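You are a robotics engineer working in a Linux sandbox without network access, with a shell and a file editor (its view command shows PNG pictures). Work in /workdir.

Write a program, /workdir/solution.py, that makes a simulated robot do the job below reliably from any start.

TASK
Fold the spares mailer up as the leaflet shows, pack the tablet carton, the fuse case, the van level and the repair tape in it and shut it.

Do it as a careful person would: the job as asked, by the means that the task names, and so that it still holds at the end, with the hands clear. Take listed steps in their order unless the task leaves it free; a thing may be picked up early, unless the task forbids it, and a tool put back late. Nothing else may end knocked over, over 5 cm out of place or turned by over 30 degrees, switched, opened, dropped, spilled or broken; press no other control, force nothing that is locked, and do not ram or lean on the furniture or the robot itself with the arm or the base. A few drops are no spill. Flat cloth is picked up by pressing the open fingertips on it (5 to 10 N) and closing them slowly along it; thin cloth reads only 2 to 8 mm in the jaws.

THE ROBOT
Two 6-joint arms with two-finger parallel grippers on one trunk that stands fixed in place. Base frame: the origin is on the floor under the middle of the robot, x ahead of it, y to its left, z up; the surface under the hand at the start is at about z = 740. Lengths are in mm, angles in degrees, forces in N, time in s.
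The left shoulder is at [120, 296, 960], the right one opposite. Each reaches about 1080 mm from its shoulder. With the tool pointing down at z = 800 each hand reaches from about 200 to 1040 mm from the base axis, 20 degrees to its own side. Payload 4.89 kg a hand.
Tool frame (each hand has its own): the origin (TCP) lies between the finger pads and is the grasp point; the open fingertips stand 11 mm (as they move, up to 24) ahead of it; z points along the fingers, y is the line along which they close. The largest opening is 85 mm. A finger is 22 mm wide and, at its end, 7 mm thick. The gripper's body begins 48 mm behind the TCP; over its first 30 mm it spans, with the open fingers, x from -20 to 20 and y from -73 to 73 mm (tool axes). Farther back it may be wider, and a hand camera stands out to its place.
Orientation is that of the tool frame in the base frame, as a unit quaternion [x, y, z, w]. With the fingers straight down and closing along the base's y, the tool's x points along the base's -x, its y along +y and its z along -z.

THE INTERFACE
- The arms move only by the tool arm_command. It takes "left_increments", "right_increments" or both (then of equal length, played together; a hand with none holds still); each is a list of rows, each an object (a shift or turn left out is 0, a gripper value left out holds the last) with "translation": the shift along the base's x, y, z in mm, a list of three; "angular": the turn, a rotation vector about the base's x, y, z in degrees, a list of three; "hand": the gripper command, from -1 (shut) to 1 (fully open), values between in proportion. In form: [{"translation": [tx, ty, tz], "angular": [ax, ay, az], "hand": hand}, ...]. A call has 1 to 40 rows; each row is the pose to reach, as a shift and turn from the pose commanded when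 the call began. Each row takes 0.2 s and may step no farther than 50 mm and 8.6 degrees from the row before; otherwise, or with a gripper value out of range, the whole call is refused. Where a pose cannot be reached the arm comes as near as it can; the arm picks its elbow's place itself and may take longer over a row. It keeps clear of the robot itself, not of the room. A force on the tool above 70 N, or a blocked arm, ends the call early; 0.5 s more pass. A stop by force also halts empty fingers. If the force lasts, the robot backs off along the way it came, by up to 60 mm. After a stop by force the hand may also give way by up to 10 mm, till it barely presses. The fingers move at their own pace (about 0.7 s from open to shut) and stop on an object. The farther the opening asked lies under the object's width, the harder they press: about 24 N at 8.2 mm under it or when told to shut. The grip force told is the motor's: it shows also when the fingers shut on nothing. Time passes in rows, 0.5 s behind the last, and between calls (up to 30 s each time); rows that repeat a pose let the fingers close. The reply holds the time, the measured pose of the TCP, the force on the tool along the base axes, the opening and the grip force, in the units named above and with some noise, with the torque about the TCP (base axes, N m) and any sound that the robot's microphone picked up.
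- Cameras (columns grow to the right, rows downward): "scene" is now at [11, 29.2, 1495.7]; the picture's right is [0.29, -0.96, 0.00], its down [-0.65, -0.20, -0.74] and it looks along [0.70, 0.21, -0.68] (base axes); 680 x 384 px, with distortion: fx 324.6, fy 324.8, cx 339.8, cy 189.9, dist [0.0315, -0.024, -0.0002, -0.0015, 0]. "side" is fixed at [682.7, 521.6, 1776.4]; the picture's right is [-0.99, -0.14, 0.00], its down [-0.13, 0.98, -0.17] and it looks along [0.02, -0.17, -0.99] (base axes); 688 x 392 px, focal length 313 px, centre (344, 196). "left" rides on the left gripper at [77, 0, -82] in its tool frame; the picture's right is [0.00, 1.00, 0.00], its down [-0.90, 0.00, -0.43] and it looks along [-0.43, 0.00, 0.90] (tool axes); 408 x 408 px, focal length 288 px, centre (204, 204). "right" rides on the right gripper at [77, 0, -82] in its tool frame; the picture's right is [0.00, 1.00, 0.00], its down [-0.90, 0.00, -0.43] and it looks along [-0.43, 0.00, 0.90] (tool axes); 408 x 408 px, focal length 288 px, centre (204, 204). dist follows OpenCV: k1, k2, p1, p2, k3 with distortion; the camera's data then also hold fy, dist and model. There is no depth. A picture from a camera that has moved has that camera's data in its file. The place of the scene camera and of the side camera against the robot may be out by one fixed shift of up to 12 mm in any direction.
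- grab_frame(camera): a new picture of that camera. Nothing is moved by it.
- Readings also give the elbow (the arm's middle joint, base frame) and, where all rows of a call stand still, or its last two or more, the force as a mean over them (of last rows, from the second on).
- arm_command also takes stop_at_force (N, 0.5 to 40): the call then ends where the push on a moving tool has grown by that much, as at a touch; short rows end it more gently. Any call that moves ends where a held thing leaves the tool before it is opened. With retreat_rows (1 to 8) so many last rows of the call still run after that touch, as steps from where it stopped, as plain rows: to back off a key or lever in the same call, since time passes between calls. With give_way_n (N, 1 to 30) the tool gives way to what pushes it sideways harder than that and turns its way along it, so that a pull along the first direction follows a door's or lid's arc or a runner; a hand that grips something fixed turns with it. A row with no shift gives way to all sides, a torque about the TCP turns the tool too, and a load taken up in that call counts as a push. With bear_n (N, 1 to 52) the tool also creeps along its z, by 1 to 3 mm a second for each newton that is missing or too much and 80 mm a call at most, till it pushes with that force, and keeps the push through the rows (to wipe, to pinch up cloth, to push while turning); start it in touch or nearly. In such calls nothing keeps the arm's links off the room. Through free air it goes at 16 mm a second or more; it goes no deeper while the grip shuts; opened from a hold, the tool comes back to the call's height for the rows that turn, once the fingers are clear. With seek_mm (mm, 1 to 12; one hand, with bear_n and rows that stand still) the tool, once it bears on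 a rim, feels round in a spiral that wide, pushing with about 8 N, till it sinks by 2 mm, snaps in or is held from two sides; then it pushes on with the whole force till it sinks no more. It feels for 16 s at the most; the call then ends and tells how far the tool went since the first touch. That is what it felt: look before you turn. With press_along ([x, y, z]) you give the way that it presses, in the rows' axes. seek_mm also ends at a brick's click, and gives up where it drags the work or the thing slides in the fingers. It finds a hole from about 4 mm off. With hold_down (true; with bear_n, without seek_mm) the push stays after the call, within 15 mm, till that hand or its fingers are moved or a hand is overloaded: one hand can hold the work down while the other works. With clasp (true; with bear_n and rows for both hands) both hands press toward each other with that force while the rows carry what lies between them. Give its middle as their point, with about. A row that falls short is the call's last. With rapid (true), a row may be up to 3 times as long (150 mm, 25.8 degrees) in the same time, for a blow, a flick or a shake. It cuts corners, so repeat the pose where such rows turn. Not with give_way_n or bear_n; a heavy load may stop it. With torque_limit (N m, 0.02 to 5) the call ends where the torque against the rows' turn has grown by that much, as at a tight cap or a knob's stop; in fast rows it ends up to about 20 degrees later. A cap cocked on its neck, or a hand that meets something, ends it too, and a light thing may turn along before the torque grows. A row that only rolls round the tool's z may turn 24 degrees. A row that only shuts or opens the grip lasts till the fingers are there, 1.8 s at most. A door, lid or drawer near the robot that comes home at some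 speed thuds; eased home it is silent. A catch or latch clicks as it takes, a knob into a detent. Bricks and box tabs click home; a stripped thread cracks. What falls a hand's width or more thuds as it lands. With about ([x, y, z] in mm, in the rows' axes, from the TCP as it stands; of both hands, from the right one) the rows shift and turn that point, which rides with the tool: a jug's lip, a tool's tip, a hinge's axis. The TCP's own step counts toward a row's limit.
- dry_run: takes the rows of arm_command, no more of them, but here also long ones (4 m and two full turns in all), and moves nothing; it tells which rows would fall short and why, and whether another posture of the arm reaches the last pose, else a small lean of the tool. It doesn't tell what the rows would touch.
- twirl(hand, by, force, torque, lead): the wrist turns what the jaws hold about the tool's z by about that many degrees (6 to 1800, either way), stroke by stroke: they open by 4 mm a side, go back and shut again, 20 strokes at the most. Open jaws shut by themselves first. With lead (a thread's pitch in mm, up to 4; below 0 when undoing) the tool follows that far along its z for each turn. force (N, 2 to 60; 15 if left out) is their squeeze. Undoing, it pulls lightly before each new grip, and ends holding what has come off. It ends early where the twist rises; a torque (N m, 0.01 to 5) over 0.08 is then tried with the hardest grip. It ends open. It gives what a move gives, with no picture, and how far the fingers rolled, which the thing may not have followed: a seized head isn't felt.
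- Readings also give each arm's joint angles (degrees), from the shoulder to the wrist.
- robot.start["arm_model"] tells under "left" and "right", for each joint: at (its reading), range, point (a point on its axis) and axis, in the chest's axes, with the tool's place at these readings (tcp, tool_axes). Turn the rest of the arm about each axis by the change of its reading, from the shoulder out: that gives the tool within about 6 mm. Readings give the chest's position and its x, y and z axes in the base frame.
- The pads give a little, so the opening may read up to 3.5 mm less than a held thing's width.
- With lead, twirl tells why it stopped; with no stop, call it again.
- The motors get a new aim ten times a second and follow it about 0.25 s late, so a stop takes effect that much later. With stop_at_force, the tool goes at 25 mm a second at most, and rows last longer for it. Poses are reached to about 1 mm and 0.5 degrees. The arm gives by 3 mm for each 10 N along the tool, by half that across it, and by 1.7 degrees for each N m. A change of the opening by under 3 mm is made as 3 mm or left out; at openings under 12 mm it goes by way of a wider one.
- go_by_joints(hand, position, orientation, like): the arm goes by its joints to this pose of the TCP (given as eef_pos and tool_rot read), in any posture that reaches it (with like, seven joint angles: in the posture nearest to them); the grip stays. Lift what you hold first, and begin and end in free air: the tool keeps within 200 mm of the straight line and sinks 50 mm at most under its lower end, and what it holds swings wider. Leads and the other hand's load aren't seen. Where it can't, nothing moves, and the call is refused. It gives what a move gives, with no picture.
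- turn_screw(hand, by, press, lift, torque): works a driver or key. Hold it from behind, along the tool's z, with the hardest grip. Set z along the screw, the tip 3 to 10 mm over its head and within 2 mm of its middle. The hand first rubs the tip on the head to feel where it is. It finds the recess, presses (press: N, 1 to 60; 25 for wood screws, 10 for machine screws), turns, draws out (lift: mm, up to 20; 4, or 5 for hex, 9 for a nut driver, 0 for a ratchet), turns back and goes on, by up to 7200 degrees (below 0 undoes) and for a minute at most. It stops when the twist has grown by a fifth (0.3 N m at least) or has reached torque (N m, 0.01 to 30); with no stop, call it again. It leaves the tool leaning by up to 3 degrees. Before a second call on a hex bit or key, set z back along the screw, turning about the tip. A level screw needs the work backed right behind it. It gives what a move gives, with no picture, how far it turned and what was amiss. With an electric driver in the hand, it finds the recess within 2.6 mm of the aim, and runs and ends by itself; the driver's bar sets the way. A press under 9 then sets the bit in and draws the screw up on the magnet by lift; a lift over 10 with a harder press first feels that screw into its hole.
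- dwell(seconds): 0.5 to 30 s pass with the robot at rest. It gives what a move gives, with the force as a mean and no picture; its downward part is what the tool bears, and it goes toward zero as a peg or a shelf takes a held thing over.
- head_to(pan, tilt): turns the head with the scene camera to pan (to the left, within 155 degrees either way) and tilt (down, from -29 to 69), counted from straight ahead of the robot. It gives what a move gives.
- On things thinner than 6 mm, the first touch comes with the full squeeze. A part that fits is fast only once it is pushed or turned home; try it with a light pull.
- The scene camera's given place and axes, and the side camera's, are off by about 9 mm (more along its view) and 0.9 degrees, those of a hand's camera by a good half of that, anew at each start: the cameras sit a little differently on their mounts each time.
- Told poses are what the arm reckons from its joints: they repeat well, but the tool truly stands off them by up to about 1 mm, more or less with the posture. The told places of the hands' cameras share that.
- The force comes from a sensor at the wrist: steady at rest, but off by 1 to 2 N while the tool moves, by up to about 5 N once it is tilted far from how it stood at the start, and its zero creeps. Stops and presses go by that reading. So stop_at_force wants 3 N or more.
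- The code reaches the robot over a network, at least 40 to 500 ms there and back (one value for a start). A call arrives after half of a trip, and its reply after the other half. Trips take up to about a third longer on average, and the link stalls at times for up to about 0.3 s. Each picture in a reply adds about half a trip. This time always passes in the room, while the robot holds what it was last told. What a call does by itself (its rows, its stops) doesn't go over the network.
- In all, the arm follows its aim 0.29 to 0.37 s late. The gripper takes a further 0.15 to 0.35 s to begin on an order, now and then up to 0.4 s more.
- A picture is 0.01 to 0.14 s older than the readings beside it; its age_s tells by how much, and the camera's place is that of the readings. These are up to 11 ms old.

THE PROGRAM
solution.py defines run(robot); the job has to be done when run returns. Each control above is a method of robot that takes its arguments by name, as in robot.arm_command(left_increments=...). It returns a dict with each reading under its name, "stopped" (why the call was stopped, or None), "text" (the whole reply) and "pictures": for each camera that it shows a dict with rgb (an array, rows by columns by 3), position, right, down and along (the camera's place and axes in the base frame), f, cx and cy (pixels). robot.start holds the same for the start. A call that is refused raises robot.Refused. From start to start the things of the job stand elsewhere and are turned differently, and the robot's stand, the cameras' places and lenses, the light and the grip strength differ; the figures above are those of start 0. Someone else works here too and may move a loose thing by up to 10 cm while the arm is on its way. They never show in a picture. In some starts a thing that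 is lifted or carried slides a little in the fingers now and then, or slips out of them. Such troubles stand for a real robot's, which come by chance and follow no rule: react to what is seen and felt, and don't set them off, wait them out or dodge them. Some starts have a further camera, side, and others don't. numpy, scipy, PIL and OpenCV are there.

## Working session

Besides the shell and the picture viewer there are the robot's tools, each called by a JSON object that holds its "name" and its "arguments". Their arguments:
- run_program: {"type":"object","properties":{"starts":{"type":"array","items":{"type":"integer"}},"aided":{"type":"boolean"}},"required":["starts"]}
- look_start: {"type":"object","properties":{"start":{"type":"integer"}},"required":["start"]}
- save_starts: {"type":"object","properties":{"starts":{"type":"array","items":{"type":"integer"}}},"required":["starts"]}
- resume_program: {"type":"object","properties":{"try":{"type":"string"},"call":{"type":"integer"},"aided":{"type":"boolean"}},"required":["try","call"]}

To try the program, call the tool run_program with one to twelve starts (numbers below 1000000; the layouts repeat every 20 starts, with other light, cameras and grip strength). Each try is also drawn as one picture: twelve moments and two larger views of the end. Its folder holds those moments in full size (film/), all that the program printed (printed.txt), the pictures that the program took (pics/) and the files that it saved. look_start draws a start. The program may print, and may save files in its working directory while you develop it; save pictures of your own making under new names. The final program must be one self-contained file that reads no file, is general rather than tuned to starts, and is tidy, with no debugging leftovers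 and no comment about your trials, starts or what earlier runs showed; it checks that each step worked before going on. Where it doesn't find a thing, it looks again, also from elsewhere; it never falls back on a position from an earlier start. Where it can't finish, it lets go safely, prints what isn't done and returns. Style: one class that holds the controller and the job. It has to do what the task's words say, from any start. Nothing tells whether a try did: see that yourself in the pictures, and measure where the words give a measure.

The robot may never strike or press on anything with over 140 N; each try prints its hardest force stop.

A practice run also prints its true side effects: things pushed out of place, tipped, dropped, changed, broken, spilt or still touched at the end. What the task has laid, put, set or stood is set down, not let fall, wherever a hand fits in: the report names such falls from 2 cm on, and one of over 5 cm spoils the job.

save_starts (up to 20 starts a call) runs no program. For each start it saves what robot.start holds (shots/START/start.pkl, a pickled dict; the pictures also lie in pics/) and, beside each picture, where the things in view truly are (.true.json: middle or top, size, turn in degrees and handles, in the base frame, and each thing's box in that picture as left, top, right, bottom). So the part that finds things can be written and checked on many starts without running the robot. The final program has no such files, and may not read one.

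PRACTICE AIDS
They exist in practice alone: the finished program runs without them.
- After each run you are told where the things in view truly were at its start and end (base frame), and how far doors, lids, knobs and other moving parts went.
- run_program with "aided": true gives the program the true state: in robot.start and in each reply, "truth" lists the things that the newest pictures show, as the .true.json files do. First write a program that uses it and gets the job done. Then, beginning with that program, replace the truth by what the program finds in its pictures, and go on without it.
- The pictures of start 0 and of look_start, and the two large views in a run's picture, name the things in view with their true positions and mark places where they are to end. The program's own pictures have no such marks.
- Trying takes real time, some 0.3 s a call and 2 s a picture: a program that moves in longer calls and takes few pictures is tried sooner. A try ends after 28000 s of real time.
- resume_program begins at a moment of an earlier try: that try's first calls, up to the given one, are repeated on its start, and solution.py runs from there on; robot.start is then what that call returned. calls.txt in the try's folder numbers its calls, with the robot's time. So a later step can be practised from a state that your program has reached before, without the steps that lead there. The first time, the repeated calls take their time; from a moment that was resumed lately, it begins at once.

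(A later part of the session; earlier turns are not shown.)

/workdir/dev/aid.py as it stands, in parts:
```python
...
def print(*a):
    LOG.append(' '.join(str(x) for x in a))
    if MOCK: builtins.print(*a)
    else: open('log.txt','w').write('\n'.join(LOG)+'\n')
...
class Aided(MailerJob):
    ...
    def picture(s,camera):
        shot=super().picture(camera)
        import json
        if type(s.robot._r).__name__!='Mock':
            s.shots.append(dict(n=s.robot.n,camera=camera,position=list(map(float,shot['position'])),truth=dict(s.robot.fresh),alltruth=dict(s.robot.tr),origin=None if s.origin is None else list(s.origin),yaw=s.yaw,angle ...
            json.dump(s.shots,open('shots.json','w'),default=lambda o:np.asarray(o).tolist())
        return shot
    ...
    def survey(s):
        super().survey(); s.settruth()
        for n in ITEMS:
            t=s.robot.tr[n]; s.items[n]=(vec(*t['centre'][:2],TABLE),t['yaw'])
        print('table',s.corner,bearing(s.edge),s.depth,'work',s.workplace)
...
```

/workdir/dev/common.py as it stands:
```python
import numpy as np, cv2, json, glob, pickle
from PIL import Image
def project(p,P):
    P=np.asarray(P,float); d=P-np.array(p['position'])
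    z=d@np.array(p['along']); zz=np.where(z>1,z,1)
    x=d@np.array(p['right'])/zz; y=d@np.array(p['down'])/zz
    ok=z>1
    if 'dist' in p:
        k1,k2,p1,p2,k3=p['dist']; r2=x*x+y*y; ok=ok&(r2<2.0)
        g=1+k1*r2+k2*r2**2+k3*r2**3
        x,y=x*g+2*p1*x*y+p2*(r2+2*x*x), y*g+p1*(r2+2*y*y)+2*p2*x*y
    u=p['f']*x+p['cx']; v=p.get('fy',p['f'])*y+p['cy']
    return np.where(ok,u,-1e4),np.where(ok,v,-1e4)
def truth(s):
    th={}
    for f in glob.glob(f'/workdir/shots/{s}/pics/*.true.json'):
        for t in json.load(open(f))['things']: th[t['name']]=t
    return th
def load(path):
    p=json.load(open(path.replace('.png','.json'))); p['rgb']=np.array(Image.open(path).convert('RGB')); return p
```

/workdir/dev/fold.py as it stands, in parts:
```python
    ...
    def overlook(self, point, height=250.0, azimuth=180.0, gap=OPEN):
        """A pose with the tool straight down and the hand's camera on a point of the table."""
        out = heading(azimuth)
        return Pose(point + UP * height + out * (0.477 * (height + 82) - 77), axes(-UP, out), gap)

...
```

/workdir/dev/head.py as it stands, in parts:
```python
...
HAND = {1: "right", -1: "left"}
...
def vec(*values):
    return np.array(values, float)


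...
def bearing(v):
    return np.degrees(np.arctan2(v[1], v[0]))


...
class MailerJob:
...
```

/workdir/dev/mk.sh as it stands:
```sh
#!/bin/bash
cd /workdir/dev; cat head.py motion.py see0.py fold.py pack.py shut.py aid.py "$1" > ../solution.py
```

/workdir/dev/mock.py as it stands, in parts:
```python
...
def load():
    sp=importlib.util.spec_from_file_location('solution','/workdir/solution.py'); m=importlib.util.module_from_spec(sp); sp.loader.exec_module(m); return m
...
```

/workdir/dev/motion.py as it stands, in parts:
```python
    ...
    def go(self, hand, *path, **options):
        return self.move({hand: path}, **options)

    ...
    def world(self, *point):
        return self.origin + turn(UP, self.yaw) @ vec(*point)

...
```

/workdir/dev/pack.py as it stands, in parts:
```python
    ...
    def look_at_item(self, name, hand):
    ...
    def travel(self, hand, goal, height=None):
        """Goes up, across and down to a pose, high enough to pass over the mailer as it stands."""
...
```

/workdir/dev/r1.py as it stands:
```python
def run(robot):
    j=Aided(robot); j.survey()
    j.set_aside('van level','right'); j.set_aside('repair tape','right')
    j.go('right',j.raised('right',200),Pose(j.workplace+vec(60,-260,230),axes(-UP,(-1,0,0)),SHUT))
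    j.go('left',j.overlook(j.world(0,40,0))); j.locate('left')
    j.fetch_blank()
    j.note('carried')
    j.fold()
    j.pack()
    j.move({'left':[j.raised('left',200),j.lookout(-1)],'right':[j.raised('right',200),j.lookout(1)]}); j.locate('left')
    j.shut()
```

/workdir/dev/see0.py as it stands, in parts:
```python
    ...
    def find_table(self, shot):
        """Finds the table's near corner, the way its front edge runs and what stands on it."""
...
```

View /tmp/m.png

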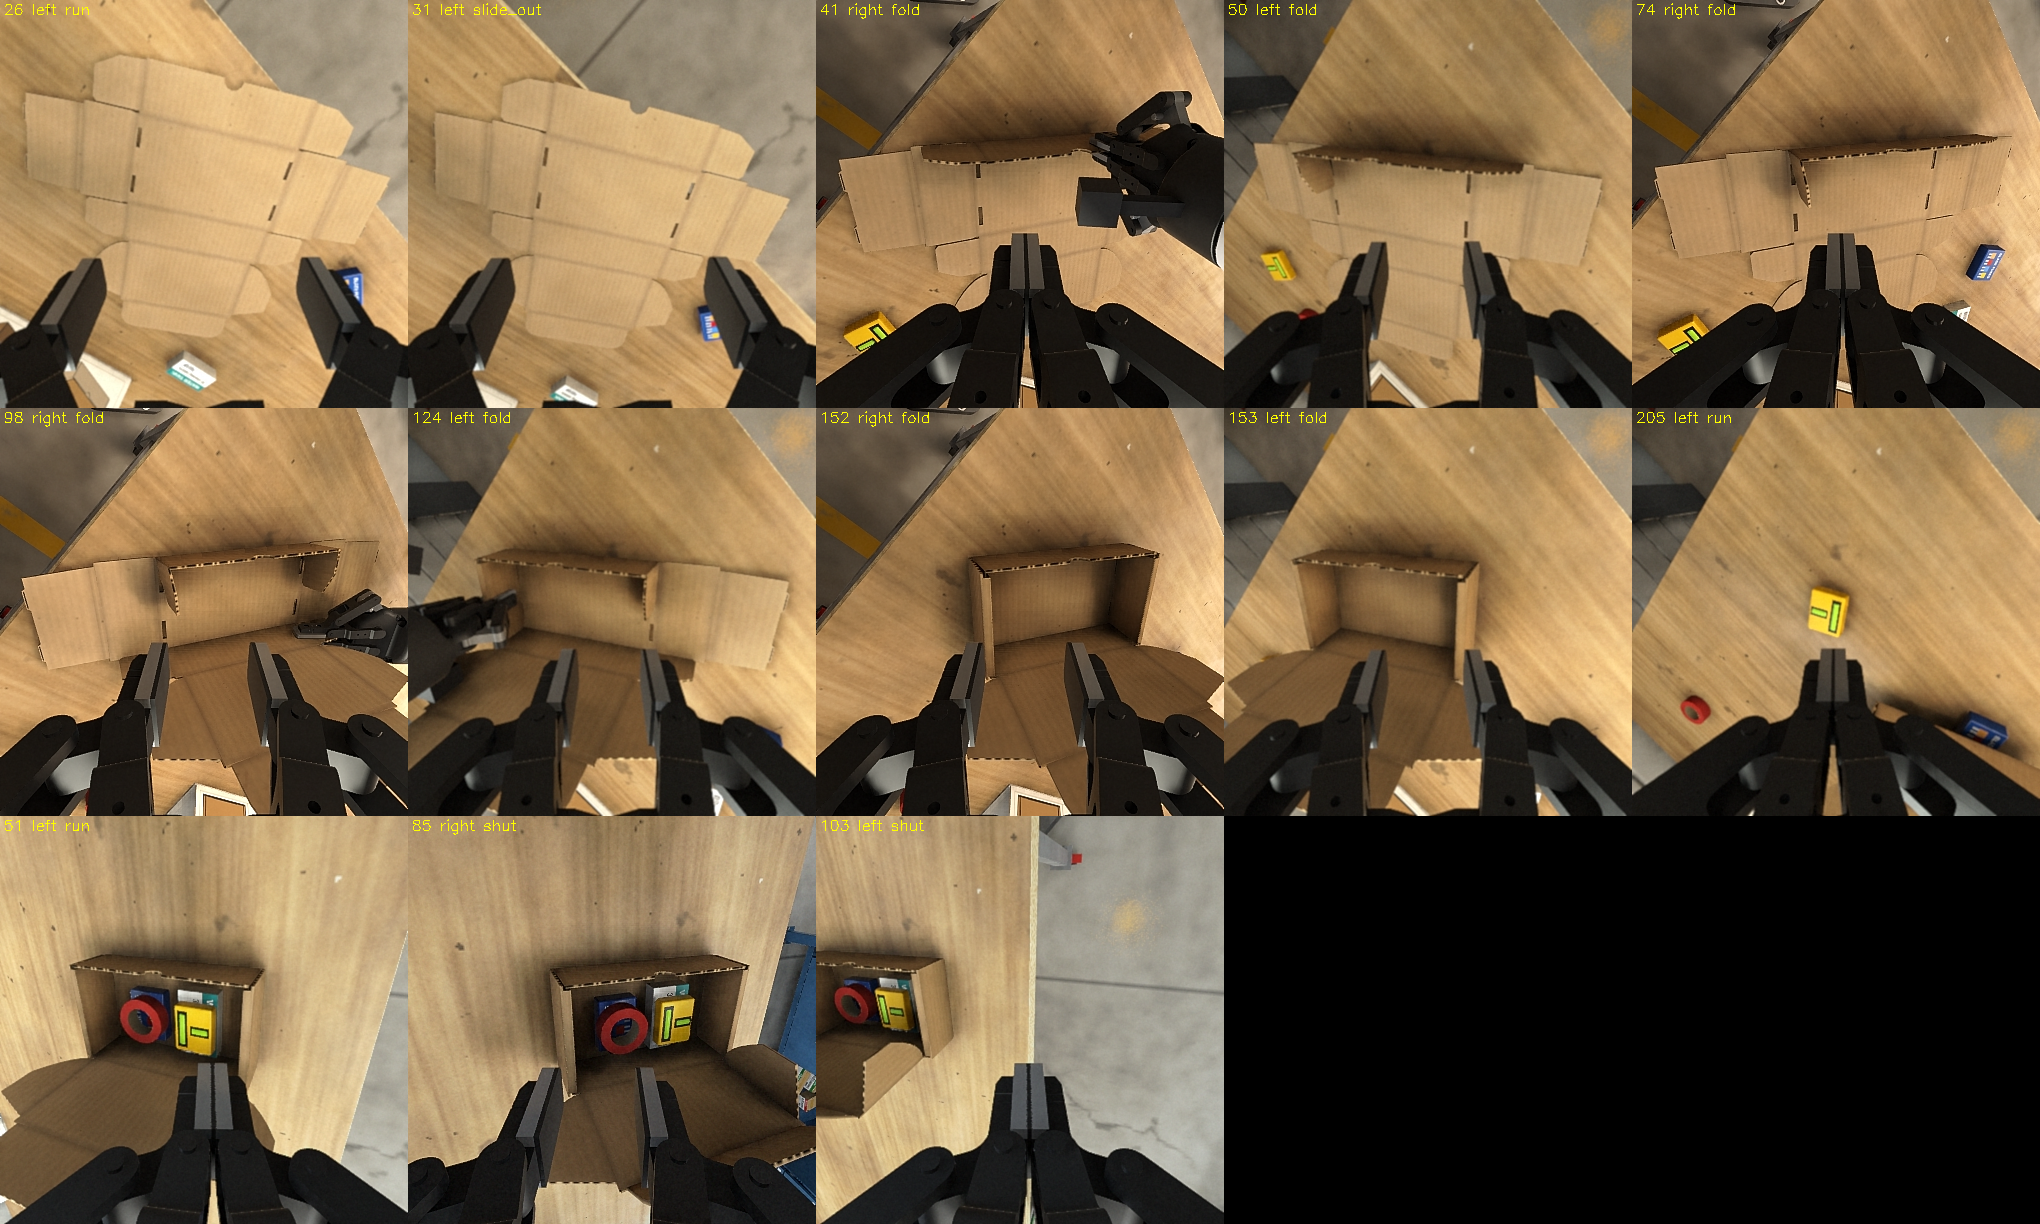

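```bash
cd /workdir/dev; ./mk.sh r1.py; python3 - <<'E'
from common import *
import mock
m=mock.load(); m.MOCK=True
np.set_printoptions(suppress=True,precision=0,linewidth=200)
for n in range(20):
    T=truth(n); st=pickle.load(open(f'/workdir/shots/{n}/start.pkl','rb'))
    class R: start=st
    j=m.MailerJob(R); j.find_table(st['pictures']['scene'])
    def uv(c): d=np.array(c)-j.corner; return np.array([d@j.edge,d@j.inward])
    L=T.get('leaflet'); M=T['spares mailer']
    print(n,j.corner[:2],m.bearing(j.edge).round(1),j.depth,'leaf',(np.array(L['centre'][:2]),uv(L['centre']),L['yaw']) if L else None,'blank',np.array(M['centre']),uv(M['centre']),M['yaw'],[uv(T[k]['centre']) if k in T else None for k in m.ITEMS],T['van level']['foot_top_z'],[k for k in T if 'mailer' not in k and k not in m.ITEMS and k!='leaflet'])
E
```

```text
0 [238.  45.] 46.0 852.0 leaf None blank [752. 404. 741.] [616. 120.] -103.0 [array([842., 399.]), array([880., 105.]), array([419., 342.]), array([284., 215.])] [740.0, 756.0] []
1 [230.  54.] 45.5 822.0 leaf None blank [755. 407. 741.] [620. 127.] -130.0 [array([966., 135.]), array([888., 332.]), array([371., 235.]), array([269., 326.])] [740.0, 756.0] []
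2 [213.  52.] 45.0 858.0 leaf None blank [722. 390. 741.] [598. 121.] -141.0 [array([846., 407.]), array([889., 310.]), array([270., 252.]), array([393., 402.])] [740.0, 756.0] []
3 [226.  54.] 45.0 840.0 leaf None blank [722. 257. 741.] [494. 207.] -96.0 [array([879., 346.]), array([754., 225.]), array([270., 261.]), array([395., 406.])] [740.0, 756.0] []
4 [207. 271.] 0.5 824.0 leaf (array([ 740., -310.]), array([528., 586.]), -178.0) blank [779. 151. 741.] [571. 125.] -173.0 [array([816., 294.]), array([852.,  80.]), array([259., 147.]), array([373., 395.])] [740.0, 756.0] []
5 [226.  35.] 44.5 814.0 leaf None blank [722. 353. 741.] [576. 121.] -156.0 [array([837., 278.]), array([917., 309.]), array([294., 151.]), array([391., 484.])] [740.0, 756.0] []
6 [198. 285.] 1.0 808.0 leaf None blank [793. 153. 741.] [593. 142.] -172.0 [array([816., 322.]), array([880., 153.]), array([218., 294.]), array([407., 317.])] [740.0, 756.0] []
7 [236.  34.] 44.5 814.0 leaf None blank [748. 360. 741.] [594. 126.] -116.0 [array([917., 240.]), array([812., 186.]), array([334., 139.]), array([371., 310.])] [740.0, 756.0] []
8 [232.  45.] 44.0 800.0 leaf None blank [798. 337. 741.] [610. 183.] -142.0 [array([811., 353.]), array([967., 190.]), array([284., 360.]), array([391., 266.])] [740.0, 756.0] []
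9 [193. 287.] -0.5 836.0 leaf (array([ 881., -301.]), array([693., 582.]), -178.0) blank [775. 133. 741.] [583. 149.] 156.0 [array([811., 100.]), array([871., 359.]), array([312., 242.]), array([295., 334.])] [740.0, 756.0] []
10 [214.  40.] 46.0 828.0 leaf None blank [780. 334. 741.] [605. 203.] -106.0 [array([897., 333.]), array([907., 210.]), array([350., 346.]), array([478., 414.])] [740.0, 756.0] []
11 [226.  62.] 45.0 814.0 leaf None blank [743. 390. 741.] [597. 134.] -107.0 [array([864., 174.]), array([886., 353.]), array([343., 289.]), array([259., 143.])] [740.0, 756.0] []
12 [287. -78.] 44.0 840.0 leaf None blank [795. 247. 741.] [591. 119.] -140.0 [array([934., 163.]), array([804., 314.]), array([267., 358.]), array([450., 450.])] [740.0, 756.0] []
13 [208.  66.] 45.0 802.0 leaf None blank [715. 395. 741.] [591. 126.] -129.0 [array([885., 296.]), array([799., 432.]), array([211., 186.]), array([369., 354.])] [740.0, 756.0] []
14 [278.  86.] 45.0 804.0 leaf None blank [834. 398. 741.] [613. 172.] 124.0 [array([854.,  98.]), array([852., 310.]), array([256., 269.]), array([328., 346.])] [740.0, 756.0] []
15 [225.  47.] 45.0 828.0 leaf None blank [741. 383. 741.] [603. 127.] -131.0 [array([827., 428.]), array([885., 323.]), array([310., 136.]), array([360., 283.])] [740.0, 756.0] []
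16 [231.  69.] 44.0 812.0 leaf None blank [801. 374. 741.] [622. 176.] -124.0 [array([905., 300.]), array([810., 269.]), array([255., 200.]), array([356., 303.])] [740.0, 756.0] []
17 [220.  57.] 45.0 816.0 leaf None blank [769. 400. 741.] [631. 145.] -130.0 [array([926., 258.]), array([823., 277.]), array([269., 306.]), array([281., 155.])] [740.0, 756.0] []
18 [230.  49.] 45.0 806.0 leaf None blank [741. 289. 741.] [530. 192.] -162.0 [array([957., 260.]), array([820., 233.]), array([268., 183.]), array([262., 345.])] [740.0, 756.0] []
19 [216.  51.] 45.5 846.0 leaf None blank [714. 356. 741.] [567. 142.] -106.0 [array([938., 266.]), array([823., 319.]), array([320., 340.]), array([400., 412.])] [740.0, 756.0] []
```

```bash
cd /workdir/dev; cat > r3.py <<'E'
def run(robot):
    j=Aided(robot); j.survey()
    park={h:j.aim[h] for h in HAND.values()}
    c=j.corner+j.edge*380+j.inward*280
    for h in ('right','left'):
        for off,az,ht in (((-50,50),135,230),((60,0),180,190),((-50,-50),225,230),((0,0),180,270)):
            p=j.overlook(c+vec(*off,0),ht,az); j.go(h,p,p); j.picture(h)
        if h=='right':
            for n in ('van level','repair tape'): j.look_at_item(n,h)
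            j.travel(h,park[h])
    j.go('left',j.overlook(j.world(0,40,0))); j.picture('left')
    for n in ('tablet carton','fuse case'): j.look_at_item(n,'left')
E
./mk.sh r3.py; python3 mock.py 1 0 4 9 12 14 | cut -c1-200
```

```text
== start 0
table [237.9  44.6 740. ] 46.0 852.0 work [520.   0. 740.]
   leaflet foot 391 513
calls 15 t 48
== start 4
table [206.6 270.9 740. ] 0.5 824.0 work [460.  70. 740.]
   leaflet foot 678 389
calls 15 t 47
== start 9
table [193.5 287.3 740. ] -0.5 836.0 work [520.  70. 740.]
   leaflet foot 643 461
calls 15 t 46
== start 12
table [286.8 -78.  740. ] 44.0 840.0 work [540. -50. 740.]
   leaflet foot 423 441
calls 15 t 48
== start 14
table [278.4  86.3 740. ] 45.0 804.0 work [520.  70. 740.]
   leaflet foot 347 481
      call 2 15 [] {'right IK': (-145.0, 14), 'right jump': (-29.6, 13), 'right limit2': (0.0, 13)} {}
      call 3 7 [] {'right IK': (-124.8, 0), 'right limit2': (0.0, 0)} {}
calls 15 t 47
```

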